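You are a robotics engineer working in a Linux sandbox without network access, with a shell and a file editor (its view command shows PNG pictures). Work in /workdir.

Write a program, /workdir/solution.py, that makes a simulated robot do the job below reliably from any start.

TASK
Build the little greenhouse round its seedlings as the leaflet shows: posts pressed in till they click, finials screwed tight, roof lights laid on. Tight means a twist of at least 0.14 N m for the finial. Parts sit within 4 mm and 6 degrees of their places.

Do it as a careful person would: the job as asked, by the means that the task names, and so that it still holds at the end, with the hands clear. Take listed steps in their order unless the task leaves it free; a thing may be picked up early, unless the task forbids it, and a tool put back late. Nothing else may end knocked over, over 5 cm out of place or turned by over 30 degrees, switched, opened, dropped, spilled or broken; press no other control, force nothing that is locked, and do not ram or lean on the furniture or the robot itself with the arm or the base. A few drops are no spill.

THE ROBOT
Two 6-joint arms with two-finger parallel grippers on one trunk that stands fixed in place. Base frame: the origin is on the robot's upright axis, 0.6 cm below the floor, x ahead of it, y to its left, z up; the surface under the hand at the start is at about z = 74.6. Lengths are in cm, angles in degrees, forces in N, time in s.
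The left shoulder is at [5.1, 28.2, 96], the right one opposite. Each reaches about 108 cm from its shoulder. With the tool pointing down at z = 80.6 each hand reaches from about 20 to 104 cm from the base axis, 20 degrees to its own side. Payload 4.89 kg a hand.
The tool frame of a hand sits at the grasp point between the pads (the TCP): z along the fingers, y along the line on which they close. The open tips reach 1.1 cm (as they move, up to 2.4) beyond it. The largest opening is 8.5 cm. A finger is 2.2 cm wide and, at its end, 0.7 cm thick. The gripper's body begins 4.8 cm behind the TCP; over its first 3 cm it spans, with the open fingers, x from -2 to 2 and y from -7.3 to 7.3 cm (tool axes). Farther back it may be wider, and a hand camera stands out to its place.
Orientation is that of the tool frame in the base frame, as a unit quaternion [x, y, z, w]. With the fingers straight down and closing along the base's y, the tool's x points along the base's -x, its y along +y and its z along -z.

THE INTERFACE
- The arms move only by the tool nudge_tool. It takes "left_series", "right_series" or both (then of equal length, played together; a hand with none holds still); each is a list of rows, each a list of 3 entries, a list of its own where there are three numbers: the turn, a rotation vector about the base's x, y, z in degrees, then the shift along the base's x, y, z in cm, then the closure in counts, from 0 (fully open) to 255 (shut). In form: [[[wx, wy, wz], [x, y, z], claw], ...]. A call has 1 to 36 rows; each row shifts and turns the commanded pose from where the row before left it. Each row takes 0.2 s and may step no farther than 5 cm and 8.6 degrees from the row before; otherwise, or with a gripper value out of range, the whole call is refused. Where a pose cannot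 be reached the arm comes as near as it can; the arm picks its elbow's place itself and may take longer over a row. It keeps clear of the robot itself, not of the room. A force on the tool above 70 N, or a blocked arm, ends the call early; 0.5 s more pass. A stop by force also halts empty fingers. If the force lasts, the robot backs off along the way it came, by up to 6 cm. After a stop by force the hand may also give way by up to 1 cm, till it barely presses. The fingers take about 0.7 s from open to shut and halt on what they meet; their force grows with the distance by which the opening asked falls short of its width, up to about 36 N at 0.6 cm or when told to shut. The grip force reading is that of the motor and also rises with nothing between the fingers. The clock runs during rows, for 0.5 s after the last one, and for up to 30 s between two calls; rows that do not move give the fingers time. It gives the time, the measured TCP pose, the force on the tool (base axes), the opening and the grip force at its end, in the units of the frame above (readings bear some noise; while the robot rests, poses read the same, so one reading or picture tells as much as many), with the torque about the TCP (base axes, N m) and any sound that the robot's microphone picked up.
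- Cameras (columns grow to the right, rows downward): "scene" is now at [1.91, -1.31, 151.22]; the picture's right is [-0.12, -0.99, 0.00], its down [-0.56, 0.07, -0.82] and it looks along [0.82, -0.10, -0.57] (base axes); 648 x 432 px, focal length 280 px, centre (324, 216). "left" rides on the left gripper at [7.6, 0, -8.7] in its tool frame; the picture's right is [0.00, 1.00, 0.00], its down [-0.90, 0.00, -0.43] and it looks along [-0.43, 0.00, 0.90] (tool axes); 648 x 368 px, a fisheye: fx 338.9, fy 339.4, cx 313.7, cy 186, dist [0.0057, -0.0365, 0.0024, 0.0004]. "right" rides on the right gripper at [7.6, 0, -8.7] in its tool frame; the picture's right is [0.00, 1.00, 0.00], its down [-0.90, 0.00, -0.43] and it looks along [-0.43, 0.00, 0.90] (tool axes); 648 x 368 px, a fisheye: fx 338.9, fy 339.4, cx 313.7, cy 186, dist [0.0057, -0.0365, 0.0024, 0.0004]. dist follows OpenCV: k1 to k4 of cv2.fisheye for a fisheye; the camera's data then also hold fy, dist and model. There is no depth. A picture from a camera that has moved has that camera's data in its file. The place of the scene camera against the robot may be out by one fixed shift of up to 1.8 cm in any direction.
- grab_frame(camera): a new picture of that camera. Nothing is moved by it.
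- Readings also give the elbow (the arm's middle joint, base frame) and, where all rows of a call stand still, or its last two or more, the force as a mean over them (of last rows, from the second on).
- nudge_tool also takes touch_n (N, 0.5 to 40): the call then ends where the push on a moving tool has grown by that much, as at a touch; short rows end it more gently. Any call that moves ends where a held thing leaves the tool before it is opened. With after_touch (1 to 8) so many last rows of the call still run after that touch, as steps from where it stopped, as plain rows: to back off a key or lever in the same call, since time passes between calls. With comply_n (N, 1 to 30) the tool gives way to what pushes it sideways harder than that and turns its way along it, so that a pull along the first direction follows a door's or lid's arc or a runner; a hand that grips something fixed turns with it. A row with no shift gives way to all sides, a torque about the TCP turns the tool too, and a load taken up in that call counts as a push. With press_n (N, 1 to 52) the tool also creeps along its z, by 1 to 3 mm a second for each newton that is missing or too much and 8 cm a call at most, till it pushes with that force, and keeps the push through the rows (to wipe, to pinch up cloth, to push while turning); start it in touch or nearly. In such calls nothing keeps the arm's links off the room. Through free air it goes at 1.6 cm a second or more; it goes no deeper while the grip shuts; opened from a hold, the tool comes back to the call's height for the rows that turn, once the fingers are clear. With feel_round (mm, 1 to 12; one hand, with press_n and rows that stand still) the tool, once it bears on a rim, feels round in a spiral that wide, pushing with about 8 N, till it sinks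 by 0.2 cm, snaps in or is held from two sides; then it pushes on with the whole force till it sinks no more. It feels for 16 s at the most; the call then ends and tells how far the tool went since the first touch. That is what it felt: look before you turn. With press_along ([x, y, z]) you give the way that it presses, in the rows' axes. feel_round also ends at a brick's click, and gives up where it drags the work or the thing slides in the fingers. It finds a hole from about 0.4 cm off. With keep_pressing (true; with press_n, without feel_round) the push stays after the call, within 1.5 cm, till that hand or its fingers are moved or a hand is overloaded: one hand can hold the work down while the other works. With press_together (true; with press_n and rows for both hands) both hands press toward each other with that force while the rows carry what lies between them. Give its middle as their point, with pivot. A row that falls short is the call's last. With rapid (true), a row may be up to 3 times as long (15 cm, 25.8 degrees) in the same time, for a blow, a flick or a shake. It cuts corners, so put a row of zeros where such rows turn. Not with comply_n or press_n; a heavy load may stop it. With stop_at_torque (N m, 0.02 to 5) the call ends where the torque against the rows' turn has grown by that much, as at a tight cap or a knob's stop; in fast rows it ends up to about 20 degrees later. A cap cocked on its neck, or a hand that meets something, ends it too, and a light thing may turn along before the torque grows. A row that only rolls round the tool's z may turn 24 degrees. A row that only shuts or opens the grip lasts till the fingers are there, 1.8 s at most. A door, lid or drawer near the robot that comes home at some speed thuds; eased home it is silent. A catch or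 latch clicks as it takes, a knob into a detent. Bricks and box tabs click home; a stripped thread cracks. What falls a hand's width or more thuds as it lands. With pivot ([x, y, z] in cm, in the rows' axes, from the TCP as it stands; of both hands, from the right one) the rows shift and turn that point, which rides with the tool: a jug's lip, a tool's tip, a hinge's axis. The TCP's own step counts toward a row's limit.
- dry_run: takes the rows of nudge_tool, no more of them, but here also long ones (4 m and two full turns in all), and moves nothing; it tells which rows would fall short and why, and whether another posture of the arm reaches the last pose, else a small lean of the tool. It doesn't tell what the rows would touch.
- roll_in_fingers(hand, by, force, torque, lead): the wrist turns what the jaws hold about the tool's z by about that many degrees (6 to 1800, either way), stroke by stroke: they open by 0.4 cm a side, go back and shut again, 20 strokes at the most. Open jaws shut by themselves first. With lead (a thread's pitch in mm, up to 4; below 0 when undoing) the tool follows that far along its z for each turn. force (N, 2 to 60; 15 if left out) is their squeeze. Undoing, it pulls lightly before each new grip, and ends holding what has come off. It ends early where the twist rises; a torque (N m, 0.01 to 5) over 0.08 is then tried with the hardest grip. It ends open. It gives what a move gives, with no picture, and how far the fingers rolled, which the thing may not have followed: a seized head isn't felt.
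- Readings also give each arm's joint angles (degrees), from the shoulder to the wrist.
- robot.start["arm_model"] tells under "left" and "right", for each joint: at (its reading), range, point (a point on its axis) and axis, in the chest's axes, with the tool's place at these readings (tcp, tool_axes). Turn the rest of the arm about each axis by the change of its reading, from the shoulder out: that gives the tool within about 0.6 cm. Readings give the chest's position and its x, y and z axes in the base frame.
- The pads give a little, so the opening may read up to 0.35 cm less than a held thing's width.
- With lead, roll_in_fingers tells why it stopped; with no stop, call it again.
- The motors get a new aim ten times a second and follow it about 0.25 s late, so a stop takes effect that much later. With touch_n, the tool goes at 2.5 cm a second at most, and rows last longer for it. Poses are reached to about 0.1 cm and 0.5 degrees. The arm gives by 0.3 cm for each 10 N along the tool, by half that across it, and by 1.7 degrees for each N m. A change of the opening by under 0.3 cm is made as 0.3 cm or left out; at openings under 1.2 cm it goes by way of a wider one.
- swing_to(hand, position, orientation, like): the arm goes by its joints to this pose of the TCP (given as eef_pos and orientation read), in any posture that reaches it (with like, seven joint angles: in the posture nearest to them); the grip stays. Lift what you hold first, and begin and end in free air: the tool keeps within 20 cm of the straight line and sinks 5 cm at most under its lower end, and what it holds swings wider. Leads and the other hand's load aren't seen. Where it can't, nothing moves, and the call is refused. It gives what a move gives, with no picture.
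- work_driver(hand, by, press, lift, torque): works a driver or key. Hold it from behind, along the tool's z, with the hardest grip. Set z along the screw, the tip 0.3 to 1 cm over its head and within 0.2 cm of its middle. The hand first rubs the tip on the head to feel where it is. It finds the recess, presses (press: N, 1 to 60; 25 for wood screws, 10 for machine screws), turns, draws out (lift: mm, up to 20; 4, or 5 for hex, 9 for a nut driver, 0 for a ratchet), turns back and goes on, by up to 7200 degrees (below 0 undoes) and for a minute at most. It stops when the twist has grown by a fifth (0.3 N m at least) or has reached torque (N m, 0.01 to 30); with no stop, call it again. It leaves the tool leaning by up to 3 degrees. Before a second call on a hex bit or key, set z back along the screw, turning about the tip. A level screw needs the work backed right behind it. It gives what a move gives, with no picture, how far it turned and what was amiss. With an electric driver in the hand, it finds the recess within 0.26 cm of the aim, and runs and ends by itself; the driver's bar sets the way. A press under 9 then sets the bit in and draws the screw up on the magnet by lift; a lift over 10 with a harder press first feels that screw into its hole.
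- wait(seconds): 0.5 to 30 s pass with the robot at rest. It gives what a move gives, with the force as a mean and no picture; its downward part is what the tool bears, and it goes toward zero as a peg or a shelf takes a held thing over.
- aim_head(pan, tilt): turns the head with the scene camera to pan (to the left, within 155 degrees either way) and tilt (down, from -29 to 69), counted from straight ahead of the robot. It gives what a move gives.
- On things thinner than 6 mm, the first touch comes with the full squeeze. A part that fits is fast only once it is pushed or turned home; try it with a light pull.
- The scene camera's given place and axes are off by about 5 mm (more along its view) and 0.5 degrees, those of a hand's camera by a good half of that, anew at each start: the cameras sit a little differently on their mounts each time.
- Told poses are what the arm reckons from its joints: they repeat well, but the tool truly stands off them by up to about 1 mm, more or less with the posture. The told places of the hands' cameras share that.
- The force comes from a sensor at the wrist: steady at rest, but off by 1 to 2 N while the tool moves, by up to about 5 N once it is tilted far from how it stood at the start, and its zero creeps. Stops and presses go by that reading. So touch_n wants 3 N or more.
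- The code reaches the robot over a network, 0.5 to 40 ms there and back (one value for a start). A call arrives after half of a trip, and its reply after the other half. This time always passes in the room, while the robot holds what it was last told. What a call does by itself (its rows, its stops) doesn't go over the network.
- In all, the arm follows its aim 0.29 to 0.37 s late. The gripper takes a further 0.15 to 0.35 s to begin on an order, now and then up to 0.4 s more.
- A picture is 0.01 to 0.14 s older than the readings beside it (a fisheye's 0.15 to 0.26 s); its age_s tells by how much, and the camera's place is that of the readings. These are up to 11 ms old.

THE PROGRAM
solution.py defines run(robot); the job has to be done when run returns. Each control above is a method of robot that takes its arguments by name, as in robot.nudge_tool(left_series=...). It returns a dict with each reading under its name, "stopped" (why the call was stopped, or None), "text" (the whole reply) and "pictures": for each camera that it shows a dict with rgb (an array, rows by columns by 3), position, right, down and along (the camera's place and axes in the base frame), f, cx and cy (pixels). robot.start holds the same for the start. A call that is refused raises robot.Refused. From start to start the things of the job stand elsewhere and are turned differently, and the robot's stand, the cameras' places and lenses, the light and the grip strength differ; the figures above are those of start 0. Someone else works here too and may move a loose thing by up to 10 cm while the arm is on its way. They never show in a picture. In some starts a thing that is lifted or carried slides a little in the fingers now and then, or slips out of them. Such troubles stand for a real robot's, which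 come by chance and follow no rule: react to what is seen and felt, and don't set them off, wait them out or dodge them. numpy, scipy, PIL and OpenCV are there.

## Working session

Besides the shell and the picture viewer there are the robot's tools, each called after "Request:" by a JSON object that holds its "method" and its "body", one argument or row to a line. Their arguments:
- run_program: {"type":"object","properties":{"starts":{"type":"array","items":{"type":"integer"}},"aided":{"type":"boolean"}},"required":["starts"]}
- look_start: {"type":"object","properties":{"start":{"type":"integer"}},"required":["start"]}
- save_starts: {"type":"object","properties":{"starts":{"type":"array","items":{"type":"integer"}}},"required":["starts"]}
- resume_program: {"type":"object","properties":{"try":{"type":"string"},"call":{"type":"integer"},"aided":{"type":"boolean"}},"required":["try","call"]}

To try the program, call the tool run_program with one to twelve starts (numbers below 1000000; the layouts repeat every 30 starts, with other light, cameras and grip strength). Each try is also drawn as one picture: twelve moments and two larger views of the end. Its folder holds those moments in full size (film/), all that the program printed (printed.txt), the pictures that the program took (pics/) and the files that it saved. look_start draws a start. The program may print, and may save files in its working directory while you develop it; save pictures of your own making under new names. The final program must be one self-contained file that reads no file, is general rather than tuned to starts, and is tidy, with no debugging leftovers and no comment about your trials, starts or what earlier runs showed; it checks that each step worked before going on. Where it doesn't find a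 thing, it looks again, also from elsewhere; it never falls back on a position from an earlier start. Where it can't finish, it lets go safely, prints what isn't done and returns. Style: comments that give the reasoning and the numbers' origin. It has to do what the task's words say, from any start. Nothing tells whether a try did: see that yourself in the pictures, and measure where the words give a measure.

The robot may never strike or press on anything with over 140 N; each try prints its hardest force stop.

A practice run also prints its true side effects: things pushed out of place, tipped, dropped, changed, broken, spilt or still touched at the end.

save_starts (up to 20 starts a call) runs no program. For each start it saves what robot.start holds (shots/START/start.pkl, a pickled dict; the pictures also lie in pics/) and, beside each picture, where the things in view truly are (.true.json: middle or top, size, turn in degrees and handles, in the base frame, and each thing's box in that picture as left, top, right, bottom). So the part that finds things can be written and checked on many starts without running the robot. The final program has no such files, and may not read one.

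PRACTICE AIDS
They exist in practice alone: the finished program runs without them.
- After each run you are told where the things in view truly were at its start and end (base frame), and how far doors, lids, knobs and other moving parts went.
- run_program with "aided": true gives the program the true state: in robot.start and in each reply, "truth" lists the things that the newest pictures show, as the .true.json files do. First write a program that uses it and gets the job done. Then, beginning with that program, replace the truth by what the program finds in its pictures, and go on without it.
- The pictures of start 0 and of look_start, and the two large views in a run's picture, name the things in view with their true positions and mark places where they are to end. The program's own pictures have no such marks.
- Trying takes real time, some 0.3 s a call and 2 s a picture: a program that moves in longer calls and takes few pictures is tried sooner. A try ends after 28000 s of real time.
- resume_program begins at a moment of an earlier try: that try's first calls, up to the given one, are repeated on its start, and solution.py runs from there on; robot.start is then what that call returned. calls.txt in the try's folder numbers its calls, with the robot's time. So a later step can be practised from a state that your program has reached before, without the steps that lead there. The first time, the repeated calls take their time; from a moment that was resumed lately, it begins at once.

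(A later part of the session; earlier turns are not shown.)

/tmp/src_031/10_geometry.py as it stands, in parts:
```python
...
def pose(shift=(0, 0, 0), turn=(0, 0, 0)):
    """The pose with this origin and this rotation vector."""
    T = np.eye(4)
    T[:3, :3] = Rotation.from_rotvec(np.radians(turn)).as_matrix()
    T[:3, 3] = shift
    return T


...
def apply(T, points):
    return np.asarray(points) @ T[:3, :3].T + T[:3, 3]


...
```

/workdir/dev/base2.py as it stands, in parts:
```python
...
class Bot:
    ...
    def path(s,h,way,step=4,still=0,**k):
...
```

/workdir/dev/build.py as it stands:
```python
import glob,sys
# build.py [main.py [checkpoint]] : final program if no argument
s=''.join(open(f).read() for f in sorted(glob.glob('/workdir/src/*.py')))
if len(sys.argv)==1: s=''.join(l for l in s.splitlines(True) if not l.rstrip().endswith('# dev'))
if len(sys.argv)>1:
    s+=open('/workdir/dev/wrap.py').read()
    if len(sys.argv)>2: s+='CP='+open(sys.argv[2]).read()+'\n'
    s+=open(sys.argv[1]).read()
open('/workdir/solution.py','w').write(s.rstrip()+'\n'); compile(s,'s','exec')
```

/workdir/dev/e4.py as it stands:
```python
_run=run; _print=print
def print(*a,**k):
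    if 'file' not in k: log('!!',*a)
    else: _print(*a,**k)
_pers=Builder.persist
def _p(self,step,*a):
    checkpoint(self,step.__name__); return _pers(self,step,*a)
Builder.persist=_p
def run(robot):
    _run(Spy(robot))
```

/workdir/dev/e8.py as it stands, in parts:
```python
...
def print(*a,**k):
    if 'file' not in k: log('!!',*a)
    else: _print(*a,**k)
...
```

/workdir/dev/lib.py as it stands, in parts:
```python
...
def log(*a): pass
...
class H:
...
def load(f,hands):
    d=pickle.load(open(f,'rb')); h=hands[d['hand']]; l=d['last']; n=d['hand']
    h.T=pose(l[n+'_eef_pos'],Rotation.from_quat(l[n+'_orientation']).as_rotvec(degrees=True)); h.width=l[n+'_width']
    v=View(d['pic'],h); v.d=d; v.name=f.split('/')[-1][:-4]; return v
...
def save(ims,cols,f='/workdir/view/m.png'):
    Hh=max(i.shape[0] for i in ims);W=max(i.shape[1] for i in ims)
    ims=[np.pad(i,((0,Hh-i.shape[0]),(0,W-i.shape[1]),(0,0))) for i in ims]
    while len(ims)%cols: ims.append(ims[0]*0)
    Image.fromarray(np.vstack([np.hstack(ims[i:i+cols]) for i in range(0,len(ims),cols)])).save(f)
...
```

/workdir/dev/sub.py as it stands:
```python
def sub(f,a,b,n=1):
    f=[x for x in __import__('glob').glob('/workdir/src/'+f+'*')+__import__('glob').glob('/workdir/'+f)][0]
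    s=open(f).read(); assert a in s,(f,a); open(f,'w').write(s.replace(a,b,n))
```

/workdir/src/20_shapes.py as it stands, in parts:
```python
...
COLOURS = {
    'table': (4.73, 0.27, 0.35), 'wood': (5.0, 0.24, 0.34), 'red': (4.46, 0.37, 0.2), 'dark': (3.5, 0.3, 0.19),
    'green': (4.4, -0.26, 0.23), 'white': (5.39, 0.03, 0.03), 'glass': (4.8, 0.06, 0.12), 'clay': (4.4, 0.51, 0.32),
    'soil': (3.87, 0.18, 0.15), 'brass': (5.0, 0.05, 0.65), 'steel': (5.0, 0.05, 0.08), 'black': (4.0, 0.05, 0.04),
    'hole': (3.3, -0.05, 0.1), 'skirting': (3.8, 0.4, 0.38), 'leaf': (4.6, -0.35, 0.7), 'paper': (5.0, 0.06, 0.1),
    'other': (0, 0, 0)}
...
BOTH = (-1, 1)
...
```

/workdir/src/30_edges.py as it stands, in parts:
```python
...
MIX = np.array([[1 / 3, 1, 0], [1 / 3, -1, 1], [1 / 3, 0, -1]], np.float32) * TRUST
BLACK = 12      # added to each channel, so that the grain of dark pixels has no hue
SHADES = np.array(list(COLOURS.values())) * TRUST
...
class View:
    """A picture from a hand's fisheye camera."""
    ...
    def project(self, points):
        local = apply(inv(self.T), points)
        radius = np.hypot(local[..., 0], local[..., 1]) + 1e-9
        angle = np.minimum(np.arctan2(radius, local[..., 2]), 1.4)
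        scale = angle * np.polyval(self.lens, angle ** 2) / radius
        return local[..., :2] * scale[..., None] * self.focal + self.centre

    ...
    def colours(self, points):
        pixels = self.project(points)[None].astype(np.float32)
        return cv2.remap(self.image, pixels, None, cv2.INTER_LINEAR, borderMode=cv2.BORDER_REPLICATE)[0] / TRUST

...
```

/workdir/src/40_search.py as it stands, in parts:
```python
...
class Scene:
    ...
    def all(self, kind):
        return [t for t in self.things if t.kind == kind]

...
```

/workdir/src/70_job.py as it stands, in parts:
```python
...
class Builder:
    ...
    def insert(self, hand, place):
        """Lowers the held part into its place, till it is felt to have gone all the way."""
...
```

View /workdir/view/m.png

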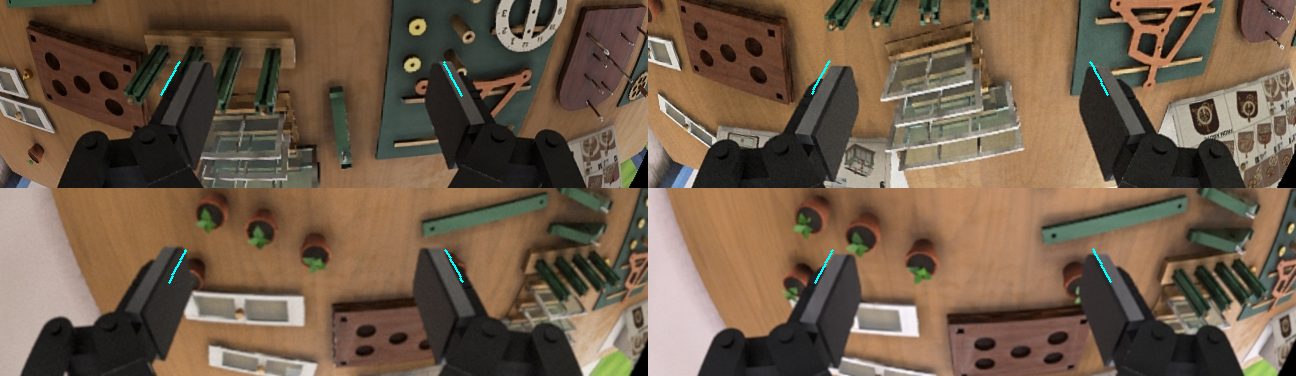

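```bash
cd /workdir && ls src dev && sed -n 1,140p src/30_edges.py
```

```text
dev:
base0.py
base1.py
base2.py
build.py
cps.pkl
crop.py
drop.sh
e1.py
e2.py
e3.py
e4.py
e5.py
e6.py
e7.py
e8.py
held.py
kin0.py
lg.sh
lib.py
m1.py
m2.py
m3.py
m4.py
mL0.npy
mR0.npy
mont.py
s0.py
scenes.pkl
seg.sh
sk.py
sub.py
sum.py
t1.py
t10.py
t11.py
t12.py
t13.py
t14.py
t15.py
t16.py
t17.py
t18.py
t19.py
t2.py
t20.py
t21.py
t22.py
t23.py
t24.py
t25.py
t26.py
t27.py
t28.py
t29.py
t3.py
t30.py
t31.py
t32.py
t33.py
t4.py
t40.py
t41.py
t42.py
t43.py
t44.py
t45.py
t46.py
t47.py
t48.py
t5.py
t6.py
t7.py
t8.py
t9.py
tq.py
tq.sh
tr.sh
truth.py
vf.py
vis0.py
vm.py
vp.py
vz.py
wrap.py

src:
00_head.py
10_geometry.py
20_shapes.py
30_edges.py
35_fallen.py
40_search.py
50_arm.py
60_plan.py
70_job.py

# ---------------------------------------------------------------- measuring by outlines

TRUST = np.array([0.25, 1, 1], np.float32)      # hue counts for more than brightness
MIX = np.array([[1 / 3, 1, 0], [1 / 3, -1, 1], [1 / 3, 0, -1]], np.float32) * TRUST
BLACK = 12      # added to each channel, so that the grain of dark pixels has no hue
SHADES = np.array(list(COLOURS.values())) * TRUST
# The glossy skirting serves only as a background; solids of later paints are too rough even for that.
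VAGUE = PAINTS.index('skirting')


class View:
    """A picture from a hand's fisheye camera."""

    def __init__(self, picture, hand):
        self.hand, self.rgb = hand, np.ascontiguousarray(picture['rgb'])
        axes = np.column_stack([picture['right'], picture['down'], picture['along']])
        self.told = pose(picture['position'], turn_of(axes))
        self.focal = np.array([picture['f'], picture['fy']])
        self.centre = np.array([picture['cx'], picture['cy']])
        self.lens = [*picture['dist'][::-1], 1]
        self.fingers = Thing('fingers', hand.T, shape=fingers_shape(hand.width))
        self.image = np.log(cv2.GaussianBlur(self.rgb.astype(np.float32), (0, 0), 0.7) + BLACK) @ MIX
        if hand.tint is None:       # the black pads tell it roughly
            pads = [(0.97, i * (hand.width / 2 + 0.4), z) for i in BOTH for z in np.linspace(-1, 0.8, 20)]
            hand.tint = (np.mean(self.colours(apply(hand.T, pads)), axis=0) - COLOURS['black']) * (0, 1, 1)
        self.image -= hand.tint
        # The table top serves as the grey card for the exposure and the rest of the colour cast.
        for _ in range(2):
            tint = (self.image[::4, ::4] - SHADES[0]).reshape(-1, 3)
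            tint = tint[(abs(tint) < (0.25, 0.09, 0.09)).all(1)]
            if len(tint) > 500:
                self.image -= np.median(tint, axis=0)

    @property
    def T(self):
        return self.told @ self.hand.mount

    def project(self, points):
        local = apply(inv(self.T), points)
        radius = np.hypot(local[..., 0], local[..., 1]) + 1e-9
        angle = np.minimum(np.arctan2(radius, local[..., 2]), 1.4)
        scale = angle * np.polyval(self.lens, angle ** 2) / radius
        return local[..., :2] * scale[..., None] * self.focal + self.centre

    def rays(self, pixels):
        offsets = (pixels - self.centre) / self.focal
        radius = norm(offsets, axis=-1, keepdims=True)
        angle = radius / np.polyval(self.lens, (radius / np.polyval(self.lens, radius ** 2)) ** 2)
        return np.concatenate([unit(offsets) * np.sin(angle), np.cos(angle)], -1) @ self.T[:3, :3].T

    def colours(self, points):
        pixels = self.project(points)[None].astype(np.float32)
        return cv2.remap(self.image, pixels, None, cv2.INTER_LINEAR, borderMode=cv2.BORDER_REPLICATE)[0] / TRUST

    def shows(self, pixels, border=4):
        """The lens leaves the picture's corners black beyond about 330 px from its centre."""
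        size = np.array(self.rgb.shape[1::-1])
        return ((pixels > border) & (pixels < size - 1 - border)).all(-1) & (norm(pixels - self.centre, axis=-1) < 320)


class Outline:
    """The visible outline of a thing in a view, and how the picture's colour changes across it."""

    STEP = 0.5      # px between the samples across an edge

    def __init__(self, view, thing, things, reach):
        self.view, self.thing, self.reach = view, thing, reach
        T, edges = thing.T, thing.shape.edges
        sight = edges[:, :3] - apply(inv(T), view.T[:3, 3])
        normals = edges[:, 6:12].reshape(-1, 2, 3)
        facing = -dot(unit(sight)[:, None], normals)
        low, high, sharp = facing.min(1), facing.max(1), dot(normals[:, 0], normals[:, 1]) < 0.7
        away = normals[np.arange(len(edges)), facing.argmin(1)]
        # An outer face seen at a glancing angle mirrors the table, so there the outline is the edge before it.
        outer = (away @ thing.shape.corners.T).max(1) < dot(away, edges[:, :3]) + 0.45
        glancing = outer & sharp & (low >= 0) & (low < 0.25) & (high > 0.5)
        keep = (glancing | (low < 0) & (high > 0.12 * sharp)) & view.shows(view.project(apply(T, edges[:, :3])))
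        edges, sight, glancing = edges[keep], sight[keep], glancing[keep]
        out = unit(np.cross(sight, edges[:, 3:6]))
        out *= np.sign(dot(out, away[keep]))[:, None]
        # One ray grazes the edge, to see if it is hidden; two pass 1.7 px to either side of it.
        rays = np.vstack([unit(unit(sight) + k * out) for k in (1e-4, -0.005, 0.005)]) @ T[:3, :3].T
        depth, paint = (a.reshape(3, -1) for a in cast([view.fingers, *things], view.T[:3, 3], rays))
        paint[2, glancing & (paint[2] == paint[1])] = 0
        step = SHADES[paint[1]] - SHADES[paint[2]]
        keep = ((depth[0] > norm(sight, axis=1) - np.where(paint[0] == 0, 0.6, 0.1)) & (paint[1] == edges[:, 12])
                & (norm(step, axis=1) > 0.12) & (paint[1] < VAGUE) & (paint[2] <= VAGUE))
        self.points, self.paints, step = edges[keep, :3], paint[1:, keep].T, step[keep]
        self.pixels = view.project(apply(T, self.points))
        along = unit(view.project(apply(T, self.points + 0.01 * edges[keep, 3:6])) - self.pixels)
        across = view.project(apply(T, self.points + 0.01 * out[keep])) - self.pixels
        self.across = unit(across - along * dot(across, along)[:, None])
        self.steps = np.arange(-reach, reach + 0.1, self.STEP)
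        self.contrast = np.zeros((len(self.points), len(self.steps)))
        if len(self.points):
            wider = np.arange(-reach - 1, reach + 1.1, self.STEP)
            line = self.pixels[:, None] + self.across[:, None] * wider[:, None]
            colour = sum(cv2.remap(view.image, (line + k * along[:, None]).astype(np.float32), None,
                                   cv2.INTER_LINEAR, borderMode=cv2.BORDER_REPLICATE) for k in (-1, 0, 1)) / 3
            inside = dot(colour, (step / dot(step, step)[:, None])[:, None])
            self.contrast = inside[:, :-4] - inside[:, 4:]      # share of the expected step, over 2 px
        # Every crest of the contrast is a place where the edge may be.
        before, at, after = self.contrast[:, :-2], self.contrast[:, 1:-1], self.contrast[:, 2:]
        crest = (at > before) & (at >= after)
        vertex = (before - after) / np.minimum(before - 2 * at + after, -1e-9) / 2      # of a parabola through them
        self.places = self.steps[1:-1] + crest * self.STEP * vertex
        self.strength = crest * ramp(at, 0.08, 0.4)

    def offsets(self):
        """How far the modelled outline has moved outward since the picture was sampled, in px."""
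        return dot(self.view.project(apply(self.thing.T, self.points)) - self.pixels, self.across)


def align(pairs, things, place, spread):
    """Fits the parameters of place(x), which are expected within `spread` of 0, so that the outlines of
    the (view, thing) pairs fall on edges. Returns the share of the outlines that then does."""
    # A last parameter lets the outlines swell by about half a pixel, as blur makes bright things do.
    spread = np.array(spread, float)
    x, random = np.zeros(len(spread) + 1), np.random.default_rng(0)
    prior = np.eye(len(x))
    for reach, tolerances in ((20, (2.5, 1.5, 1)), (4, (1, 0.8, 0.8))):
        place(x[:-1] * spread)
        outlines = [Outline(view, thing, things, reach) for view, thing in pairs]
        places = np.vstack([o.places for o in outlines])
        strength = np.vstack([o.strength for o in outlines])
        if len(places) < 8:
            place(0 * spread)
            return 0
        slopes = np.full((len(places), len(x)), 0.5)
        for k in np.arange(len(spread)):
            place((x + 0.01 * prior[k])[:-1] * spread)
            slopes[:, k] = np.concatenate([o.offsets() for o in outlines]) / 0.01
        # The few points on a short edge may tell as much as the many on a long one.
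        leverage = dot(slopes @ inv(slopes.T @ slopes + prior), slopes)
        leverage /= leverage.sum()
        rows, move, x[-1] = np.arange(len(places)), 0 * x, 0
        if reach > 4:
            # Neighbouring edges are easily mistaken, so first draw many poses and keep the best.
            for scale, blur in ((1, 4), (0.4, 3), (0.15, 2)):
```

```bash
cd /workdir && cat dev/t48.py; echo ------; cat dev/t47.py; echo -----; diff -r /tmp/src_031 src
```

```text
# camera quality over the saved starts: cast, exposure, grain, sharpness
import sys; sys.path.insert(0,'/workdir/dev')
from lib import *
A=[]
for f in glob.glob('/workdir/shots/*/start.pkl'):
    d=pickle.load(open(f,'rb')); s=int(f.split('/')[-2])
    for k,c in enumerate(('left','right')):
        h=H(c); h.T=pose(d[c+'_eef_pos'],Rotation.from_quat(d[c+'_orientation']).as_rotvec(degrees=True)); h.width=d[c+'_width']
        v=View(d['pictures'][c],h); raw=np.log(cv2.GaussianBlur(v.rgb.astype(np.float32), (0, 0), 0.7) + BLACK) @ MIX
        tint=(raw-v.image)[100,100]/TRUST; g=v.rgb.astype(np.float32).mean(-1)[20:-20,100:-100]
        grain=np.median(abs(g-cv2.GaussianBlur(g,(0,0),1.5)))
        gr=lambda x:np.percentile(np.hypot(*np.gradient(x)),99.5)
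        A.append([s,k,*tint,*(tint-h.tint)[1:],grain,gr(g)/gr(cv2.GaussianBlur(g,(0,0),2))])
A=np.array(A); print(len(A)); print(np.percentile(A[:,2:],[0,1,5,50,95,99,100],axis=0))
for j,nm in zip(range(2,9),'light red yellow dred dyellow grain sharp'.split()):
    o=np.argsort(A[:,j]); print(nm,[(int(A[i,0]),'lr'[int(A[i,1])],round(float(A[i,j]),2)) for i in [*o[:3],*o[-3:]]])
------
import sys; sys.path.insert(0,'/workdir/dev')
from lib import *
for name in sys.argv[1:]:
    r=Run(name); E=[]
    for n in range(1,len(r.calls)):
        if r.calls[n-r.off][0]!='grab_frame': continue
        v=r.view(n); h=v.hand
        raw=np.log(cv2.GaussianBlur(v.rgb.astype(np.float32), (0, 0), 0.7) + BLACK) @ MIX
        tint=(raw-v.image)[100,100]/TRUST
        pads = [(0.97,i*(h.width/2+y),z) for i in BOTH for y in np.linspace(.15,.65,6) for z in np.linspace(-1, 0.8, 20)]
        E.append([n,h.name=='left',*(np.mean(v.colours(apply(h.T,pads)),0)-COLOURS['black'])[1:],*tint])
    E=np.array(E)
    for k in (0,1):
        F=E[E[:,1]==k]; print(name,k,len(F),'pad',F.mean(0)[2:4],F.min(0)[2:4],F.max(0)[2:4],'tint',F.min(0)[4:],F.max(0)[4:])
-----
diff -r /tmp/src_031/30_edges.py src/30_edges.py
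24c24,28
<         # The table top serves as the grey card for exposure and colour cast.
---
>         if hand.tint is None:       # the black pads tell it roughly
>             pads = [(0.97, i * (hand.width / 2 + 0.4), z) for i in BOTH for z in np.linspace(-1, 0.8, 20)]
>             hand.tint = (np.mean(self.colours(apply(hand.T, pads)), axis=0) - COLOURS['black']) * (0, 1, 1)
>         self.image -= hand.tint
>         # The table top serves as the grey card for the exposure and the rest of the colour cast.
48,51c52,54
<     def light(self, points):
<         """The log brightness at these points."""
<         pixels = self.project(points).T[::-1]
<         return ndimage.map_coordinates(self.image[..., 0], pixels, order=1, mode='nearest') / TRUST[0]
---
>     def colours(self, points):
>         pixels = self.project(points)[None].astype(np.float32)
>         return cv2.remap(self.image, pixels, None, cv2.INTER_LINEAR, borderMode=cv2.BORDER_REPLICATE)[0] / TRUST
diff -r /tmp/src_031/50_arm.py src/50_arm.py
104c104,105
<         self.mount = np.eye(4)      # the camera's true pose against its told one
---
>         self.mount = np.eye(4)      # the camera's true pose against its told one,
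>         self.tint = None            # and its colour cast
diff -r /tmp/src_031/60_plan.py src/60_plan.py
310c310
<         return np.average([np.median(view.light(apply(T, points))) for view in views], weights=weights)
---
>         return np.average([np.median(view.colours(apply(T, points))[:, 0]) for view in views], weights=weights)
```

```bash
cd /workdir && cat > dev/t49.py <<'EOF'
import sys; sys.path.insert(0,'/workdir/dev')
from lib import *
ims=[]
for s,c in ((439,'left'),(399,'right'),(600006,'left'),(600001,'right')):
    d=pickle.load(open(f'/workdir/shots/{s}/start.pkl','rb'))
    h=H(c); h.T=pose(d[c+'_eef_pos'],Rotation.from_quat(d[c+'_orientation']).as_rotvec(degrees=True)); h.width=d[c+'_width']
    v=View(d['pictures'][c],h); im=v.rgb.copy()
    pads=[(x,i*h.width/2,z) for i in BOTH for x in np.linspace(-0.5,0.6,5) for z in np.linspace(-2,0.3,8)]
    for p in v.project(apply(h.T,pads)): cv2.circle(im,(int(p[0]),int(p[1])),1,(255,0,0),-1)
    ims.append(im)
from PIL import Image
Image.fromarray(np.vstack([np.hstack(ims[:2]),np.hstack(ims[2:])])).save('/workdir/view/m.png')
EOF
python dev/t49.py
```

```text
(no output)
```

View /workdir/view/m.png

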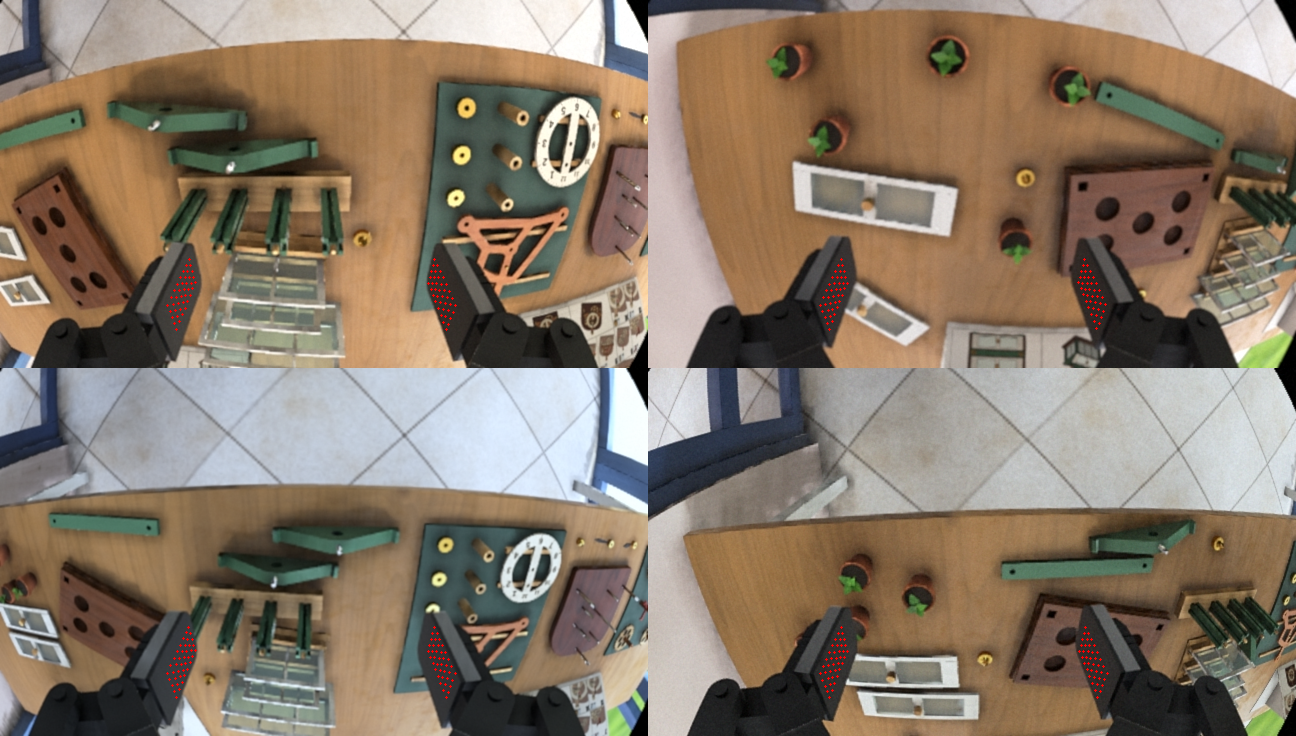

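```bash
cd /workdir && cat > dev/t50.py <<'EOF'
import sys; sys.path.insert(0,'/workdir/dev')
from lib import *
A=[]
for f in glob.glob('/workdir/shots/*/start.pkl'):
    d=pickle.load(open(f,'rb')); s=int(f.split('/')[-2])
    for k,c in enumerate(('left','right')):
        h=H(c); h.T=pose(d[c+'_eef_pos'],Rotation.from_quat(d[c+'_orientation']).as_rotvec(degrees=True)); h.width=d[c+'_width']
        v=View(d['pictures'][c],h); raw=np.log(cv2.GaussianBlur(v.rgb.astype(np.float32), (0, 0), 0.7) + BLACK) @ MIX
        v.image=raw.copy()
        pads=[(x,i*h.width/2,z) for i in BOTH for x in np.linspace(-0.3,0.8,5) for z in np.linspace(-2,0.3,8)]
        pad=(np.median(v.colours(apply(h.T,pads)),axis=0)-COLOURS['black'])
        def ms(start,wins):
            im=raw[::4,::4].reshape(-1,3)-SHADES[0]; t=np.array(start,float)
            for w in wins:
                m=(abs(im-t)<(0.25,w,w)).all(1)
                if m.sum()>500: t=np.median(im[m],0)
            return t
        ref=ms([0,0,0],[.25,.2,.15,.12,.09,.09,.09])
        a=ms([0,0,0],[.09,.09]); b=ms(pad*(0,1,1),[.09,.09]); c_=ms(pad*(0,1,1),[.14,.09]); e=ms([0,0,0],[.2,.09,.09])
        A.append([s,k,*ref[1:],*pad[1:],*(pad-ref)[1:],abs(a-ref).max(),abs(b-ref).max(),abs(c_-ref).max(),abs(e-ref).max()])
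A=np.array(A); print(len(A)); np.set_printoptions(precision=3,suppress=True,linewidth=160)
print('red yellow padr pady dr dy old b c e'); print(np.percentile(A[:,2:],[0,1,5,50,95,99,100],axis=0))
print(np.polyfit(A[:,2],A[:,4],1),np.polyfit(A[:,3],A[:,5],1))
print(COLOURS)
EOF
python dev/t50.py
```

```text
240
red yellow padr pady dr dy old b c e
[[-0.145 -0.115 -0.143 -0.103 -0.014 -0.023  0.     0.     0.     0.   ]
 [-0.074 -0.079 -0.073 -0.061 -0.009 -0.017  0.     0.     0.     0.   ]
 [-0.035 -0.041 -0.026 -0.029 -0.003 -0.012  0.     0.     0.     0.   ]
 [ 0.005  0.002  0.019  0.013  0.015  0.009  0.001  0.001  0.001  0.001]
 [ 0.043  0.04   0.065  0.046  0.037  0.031  0.006  0.003  0.003  0.002]
 [ 0.073  0.063  0.083  0.068  0.044  0.041  0.022  0.005  0.004  0.005]
 [ 0.08   0.074  0.093  0.077  0.058  0.056  0.145  0.012  0.005  0.007]]
[1.064 0.015] [0.826 0.009]
{'table': (4.73, 0.27, 0.35), 'wood': (5.0, 0.24, 0.34), 'red': (4.46, 0.37, 0.2), 'dark': (3.5, 0.3, 0.19), 'green': (4.4, -0.26, 0.23), 'white': (5.39, 0.03, 0.03), 'glass': (4.8, 0.06, 0.12), 'clay': (4.4, 0.51, 0.32), 'soil': (3.87, 0.18, 0.15), 'brass': (5.0, 0.05, 0.65), 'steel': (5.0, 0.05, 0.08), 'black': (4.0, 0.05, 0.04), 'hole': (3.3, -0.05, 0.1), 'skirting': (3.8, 0.4, 0.38), 'leaf': (4.6, -0.35, 0.7), 'paper': (5.0, 0.06, 0.1), 'other': (0, 0, 0)}
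```

```bash
cd /workdir && python - <<'EOF'
import sys; sys.path.insert(0,'dev')
from sub import sub
sub('30','''        if hand.tint is None:       # the black pads tell it roughly
            pads = [(0.97, i * (hand.width / 2 + 0.4), z) for i in BOTH for z in np.linspace(-1, 0.8, 20)]
            hand.tint = (np.mean(self.colours(apply(hand.T, pads)), axis=0) - COLOURS['black']) * (0, 1, 1)
''','''        if hand.tint is None:       # the faces of the black pads, still open and empty, tell it roughly
            pads = [(x, i * hand.width / 2, z) for i in BOTH for x in (-0.3, 0.2, 0.7) for z in np.linspace(-2, 0.3, 9)]
            hand.tint = (np.median(self.colours(apply(hand.T, pads)), axis=0) - COLOURS['black']) * (0, 1, 1)
''')
EOF
python dev/build.py dev/e4.py; python dev/t48.py; grep -n "View(" src/*.py; python dev/t47.py 031_start311 031_start310
```

```text
240
[[-0.217 -0.143 -0.112 -0.06  -0.045  0.789  1.744]
 [-0.207 -0.074 -0.077 -0.047 -0.039  0.859  1.8  ]
 [-0.08  -0.034 -0.037 -0.035 -0.028  0.957  1.878]
 [ 0.048  0.006  0.003 -0.015 -0.009  1.322  2.259]
 [ 0.181  0.043  0.04   0.004  0.012  1.987  2.804]
 [ 0.239  0.073  0.064  0.012  0.021  2.078  2.948]
 [ 0.261  0.08   0.074  0.015  0.028  2.137  3.007]]
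light [(438, 'r', -0.22), (11, 'l', -0.21), (344, 'l', -0.21), (332, 'r', 0.25), (600004, 'r', 0.25), (408, 'r', 0.26)]
red [(439, 'r', -0.14), (399, 'l', -0.12), (600006, 'l', -0.09), (408, 'l', 0.08), (378, 'r', 0.08), (600001, 'l', 0.08)]
yellow [(439, 'r', -0.11), (600006, 'l', -0.1), (399, 'l', -0.09), (600001, 'l', 0.07), (600012, 'r', 0.07), (394, 'l', 0.07)]
dred [(360, 'r', -0.06), (402, 'r', -0.05), (13, 'r', -0.05), (433, 'l', 0.01), (372, 'l', 0.01), (369, 'l', 0.01)]
dyellow [(600005, 'l', -0.05), (368, 'l', -0.04), (600008, 'l', -0.04), (363, 'r', 0.02), (12, 'r', 0.02), (0, 'r', 0.03)]
grain [(379, 'r', 0.79), (404, 'r', 0.8), (13, 'r', 0.83), (396, 'l', 2.09), (600014, 'l', 2.12), (331, 'l', 2.14)]
sharp [(371, 'r', 1.74), (13, 'r', 1.77), (14, 'l', 1.8), (438, 'l', 2.96), (399, 'l', 3.0), (426, 'l', 3.01)]
src/50_arm.py:178:        return View(self.robot.grab_frame(camera=self.name)['pictures'][self.name], self)
031_start311 0 103 pad [0.002 0.005] [-0.039 -0.051] [0.049 0.07 ] tint [-0.025  0.056  0.005] [0.279 0.081 0.07 ]
031_start311 1 148 pad [-0.006  0.024] [-0.061 -0.074] [0.061 0.097] tint [-0.112 -0.228 -0.16 ] [ 0.255 -0.195 -0.077]
031_start310 0 74 pad [ 0.006 -0.017] [-0.047 -0.059] [0.073 0.047] tint [-0.066 -0.013 -0.05 ] [0.285 0.04  0.046]
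031_start310 1 51 pad [-0.008  0.001] [-0.057 -0.083] [0.048 0.102] tint [ 0.06  -0.009 -0.025] [0.417 0.032 0.055]
```

```bash
cd /workdir && cat src/40_search.py
```

```text
# ---------------------------------------------------------------- finding things by their colour

CELL = 0.4      # of the maps of the table: about 3 px, from where the hands look at it
SEEN = 0.45     # a share of an outline that wood grain and clutter don't reach,
SURE = 0.78     # and one that a wrong pose of the right thing doesn't
TELLING_PAINT = {'leaflet': 'paper', 'plinth': 'red', 'pot': 'leaf', 'finial': 'brass',
                 'mat': 'green', 'post rack': 'green', 'post': 'green', 'gable': 'green', 'beam': 'green',
                 'pane rack': 'white', 'long pane': 'white', 'short pane': 'white', 'roof light': 'white'}


def likeness(view, paint):
    """For each pixel: how much it looks like the paint, and whether the fingers leave it free. The limits
    lie between that paint's colour and those nearest to it."""
    light, red, yellow = np.moveaxis(view.image / TRUST, -1, 0)
    pale = ramp(abs(red), 0.17, 0.11) * ramp(yellow, 0.22, 0.14)
    like = {'table': ramp(red, 0.1, 0.16) * ramp(yellow - red, -0.07, -0.02) * ramp(yellow - red, 0.26, 0.2),
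            'red': ramp(red - yellow, 0.02, 0.08) * ramp(red, 0.15, 0.22) * ramp(light, 3.8, 4.1),
            'green': ramp(red, 0.05, -0.1) * ramp(yellow, 0.5, 0.4) * ramp(yellow, 0, 0.06),
            'leaf': ramp(red, 0, -0.15) * ramp(yellow, 0.36, 0.46),
            'brass': ramp(yellow - red, 0.18, 0.3) * ramp(red, -0.05, 0.03),
            'white': pale * ramp(light, 4.85, 5.15),
            'paper': pale * ramp(light, 4.2, 4.5)}[paint]
    free = np.ones(like.shape, np.float32)
    points = view.fingers.shape.edges[:, :3]
    for side in BOTH:
        pixels = view.project(apply(view.fingers.T, points[side * points[:, 1] > 0]))
        cv2.fillConvexPoly(free, cv2.convexHull(pixels.astype(np.int32)), 0)
    return np.dstack([like * free, free]).astype(np.float32)


def layers(views, paint, xs, ys, heights):
    """For each height, a map of how much the views agree that this paint is there."""
    likes, result = [likeness(view, paint) for view in views], {}
    for z in heights:
        points = np.stack(np.meshgrid(xs, ys, z, indexing='ij'), -1)[:, :, 0]
        total = np.zeros((len(xs), len(ys), 2))
        for view, like in zip(views, likes):
            pixels = view.project(points)
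            weight = view.shows(pixels) * (40 / norm(points - view.T[:3, 3], axis=-1)) ** 4
            total += cv2.remap(like, pixels.astype(np.float32), None, cv2.INTER_LINEAR) * weight[..., None]
        result[z] = (total[..., 0] / (total[..., 1] + 1e-3)).astype(np.float32)
    return result


def pattern(things):
    """The paint of things that stand at the origin, and points just inside and just outside it."""
    paint = TELLING_PAINT[things[0].kind]
    size = max(norm(apply(t.T, t.shape.corners)[:, :2], axis=1).max() for t in things) + 2
    axis = np.arange(-size, size, CELL)
    eye = np.array([0, 0, 2000.0])
    rays = unit(np.stack(np.meshgrid(axis, axis, 0, indexing='ij'), -1).reshape(-1, 3) - eye)
    depth, seen = (a.reshape(len(axis), -1) for a in cast(things, eye, rays))
    inside = seen == PAINTS.index(paint)
    distance, nearest = ndimage.distance_transform_edt(~inside, CELL, return_indices=True)
    points = eye + rays.reshape(len(axis), -1, 3) * depth[tuple(nearest)][..., None]
    unknown = np.isfinite(depth) & (seen == PAINTS.index('other'))
    random = np.random.default_rng(0)
    return paint, [random.permutation(points[mask])[:120] for mask in (
        inside & (ndimage.distance_transform_edt(inside | unknown, CELL) < 1.3),
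        (distance > 0.7) & (distance < 1.3) & ~unknown)]


def candidates(views, paint, sets, centre, span, yaws):
    """Where within `span` of `centre` a pattern shows, the best first: (score from 0 to 1, pose)."""
    points = np.vstack(sets)
    weights = np.concatenate([np.full(len(s), sign / len(s), np.float32) for s, sign in zip(sets, (1, -1))])
    heights = centre[2] + np.round(points[:, 2] * 2) / 2
    cells = [np.rint(apply(upright(yaw=yaw), points)[:, :2] / CELL).astype(int) for yaw in yaws]
    low, high = np.min(cells, (0, 1)), np.max(cells, (0, 1))
    half = np.ceil(np.array(span) / CELL).astype(int)
    xs, ys = (centre[k] + CELL * np.arange(low[k] - half[k], high[k] + half[k] + 1) for k in (0, 1))
    maps = layers(views, paint, xs, ys, set(heights))
    scores = np.zeros((len(yaws), *(2 * half + 1)), np.float32)
    for score, offsets in zip(scores, cells):
        for (i, j), z, weight in zip(offsets - low, heights, weights):
            score += weight * maps[z][i:i + score.shape[0], j:j + score.shape[1]]
    best = scores.max(0)
    peaks = np.argwhere((best == ndimage.maximum_filter(best, 7)) & (best > 0.12))
    return [(best[i, j], upright(*(centre[:2] + CELL * ([i, j] - half)), centre[2], yaws[scores[:, i, j].argmax()]))
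            for i, j in sorted(peaks, key=lambda p: -best[tuple(p)])[:30]]


class Scene:
    """What is known to be on the table."""

    def __init__(self):
        self.table = Thing('table')
        self.things = [self.table]

    @property
    def level(self):
        return self.table.T[2, 3]

    def all(self, kind):
        return [t for t in self.things if t.kind == kind]

    def others(self, *things):
        return [t for t in self.things if t not in things and t.parent not in things]

    def without(self, *things):
        rest = copy.copy(self)
        rest.things = self.others(*things)
        return rest

    def on_table(self, points, margin=0):
        local = apply(inv(self.table.T), points)
        return (local[..., :2] > margin).all(-1) & (local[..., 0] < 66 - margin)

    def stand(self, thing):
        thing.T = upright(*thing.T[:2, 3], self.level, yaw_of(thing.T))

    def find_table(self, views, level):
        """By its front edge and its right end."""
        sets = [np.array([(inward, y, 0) for y in range(2, 112, 2)] + [(x, inward, 0) for x in range(2, 50)])
                for inward in (0.6, -0.6)]
        found = candidates(views, 'table', sets, np.array([60, -70, level]), (22, 35), np.arange(-15, 15, 0.5))
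        if not found or found[0][0] < 0.4:
            return False
        self.table.T = found[0][1]
        return True

    def find_plinth(self, views):
        """The plinth tells the table's height. Its outline only matches well once the cameras are calibrated on it."""
        plinth = Thing('plinth')
        self.things.append(plinth)
        for _, plinth.T in candidates(views, *pattern([plinth]), *self.area(plinth, None), np.arange(0, 180, 3))[:1]:
            refit(plinth, views, self.things, (0.3, 0.3, 0.8, 0, 0, 1.5))
            if self.find_table(views, plinth.T[2, 3]) and self.calibrate(views) > 0.6:
                return plinth

    def find_bystanders(self, views):
        for kind, middle in (('leaflet', (46, 64, 0)), ('mat', (24, 128, 0))):
            found = candidates(views, *pattern([Thing(kind)]), apply(self.table.T, middle), (15, 30),
                               yaw_of(self.table.T) + np.arange(-20, 21, 2))
            self.things += [Thing(kind, T) for score, T in found[:1] if score > 0.4]

    def calibrate(self, views):
        """Fits how the cameras sit on their mounts, the table's height and all places together."""
        hands = list(dict.fromkeys(view.hand for view in views))
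        loose = [t for t in self.things if not t.parent and t is not self.table]
        table, starts = self.table.T, [t.T for t in loose]
        mounts = [hand.mount for hand in hands]

        def place(x):
            self.table.T = upright(z=x[0]) @ table
            threes = iter(x[1:].reshape(-1, 3))
            for hand, mount in zip(hands, mounts):
                hand.mount = mount @ pose(next(threes), next(threes))
            for thing, start, (dx, dy, yaw) in zip(loose, starts, threes):
                thing.T = start @ upright(dx, dy, x[0], yaw)

        crisp = [t for t in self.things if t.kind not in ('table', 'leaflet', 'mat', 'pot', 'finial')]
        pairs = [(view, t) for view in views for t in [view.fingers, *crisp]]
        return align(pairs, self.things, place, [0.4] + [0.25] * 6 * len(hands) + [0.3, 0.3, 1] * len(loose))

    def follow(self, thing, views, spread, about=None, sags=()):
        """Measures a thing again, and says whether it is still about there. Unless it matches as if it had
        hardly moved, it is also tried lower by the `sags`, and with a wider spread."""
        before, best = thing.T, (SEEN, None)
        for sag, scale, penalty in ((0, 1, 0), *[(sag, 1, 0.08) for sag in sags], (0, 4, 0.1)):
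            thing.T = upright(z=-sag) @ before
            share = refit(thing, views, self.things, scale * np.array(spread), about)
            best = max(best, (share - penalty, thing.T), key=lambda b: b[0])
            if best[0] > SURE:
                break
        thing.T = before if best[1] is None else best[1]
        return best[1] is not None

    def area(self, thing, within):
        """The middle and half sides of the patch of table round a thing; without a limit, of all of it."""
        if within:
            return np.array([*thing.middle[:2], self.level]), np.array([within, within])
        return apply(self.table.T, (33, 64, 0)), np.array([42, 68])

    def seek(self, thing, views, within=None):
        """Looks for a thing that stands upright on the table, and says whether it is found."""
        centre, span = self.area(thing, within)
        centre[2] -= thing.shape.corners[:, 2].min()
        group, others, before, found = family(thing, self.things), self.others(thing), thing.T, []
        yaws = [0] if thing.kind in ('pot', 'finial') else np.arange(0, 360 if thing.kind == 'pane rack' else 180, 3)
        thing.T = np.eye(4)
        for score, T in candidates(views, *pattern(group), centre, span, yaws):
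            thing.T = T
            feet = (apply(t.T, 0.7 * t.shape.edges[:, :3] + 0.3 * t.shape.middle) * (1, 1, 0) for t in group)
            taken = any(np.mean(gaps(others, foot + (0, 0, self.level + 0.2)) < 0) >= 0.25 for foot in feet)
            if len(found) < 5 and self.on_table(T[:3, 3]) and not taken:
                share = refit(thing, views, self.things, (0.3, 0.3, 0, 0, 0, 1.5))
                found.append((score * share * (share > SEEN), thing.T))
                log('seek', thing.kind, score, share)  # dev
        quality, thing.T = max([(0.15, before)] + found, key=lambda f: f[0])
        return quality > 0.15

    def seek_fallen(self, part, views, within=None):
        """Looks for a part however it lies, and says whether it is found."""
        before, found = part.T, []
        for score, part.T in tumbled_poses(self, part, views, *self.area(part, within))[:12]:
            share = refit(part, views, self.things, [0.3] * 3 + [25 / part.shape.radius] * 3, pose(part.middle))
            found.append((score * share * (share > SEEN), part.T))
            log('fallen', part.kind, score, share, part.middle, part.T[:3, 2])  # dev
        quality, part.T = max([(0.1, before)] + found, key=lambda f: f[0])
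        return quality > 0.1

    def add(self, kind, views):
        thing = Thing(kind)
        self.things += [thing] + [Thing(part, T, thing) for part, T in RACKS.get(kind, [])]
        if self.seek(thing, views):
            return thing
        self.things = self.others(thing)
```

```bash
cd /workdir && rm -rf /tmp/src_032 && cp -r src /tmp/src_032 && python dev/build.py dev/e4.py && wc -l solution.py
```

```text
1908 solution.py
```

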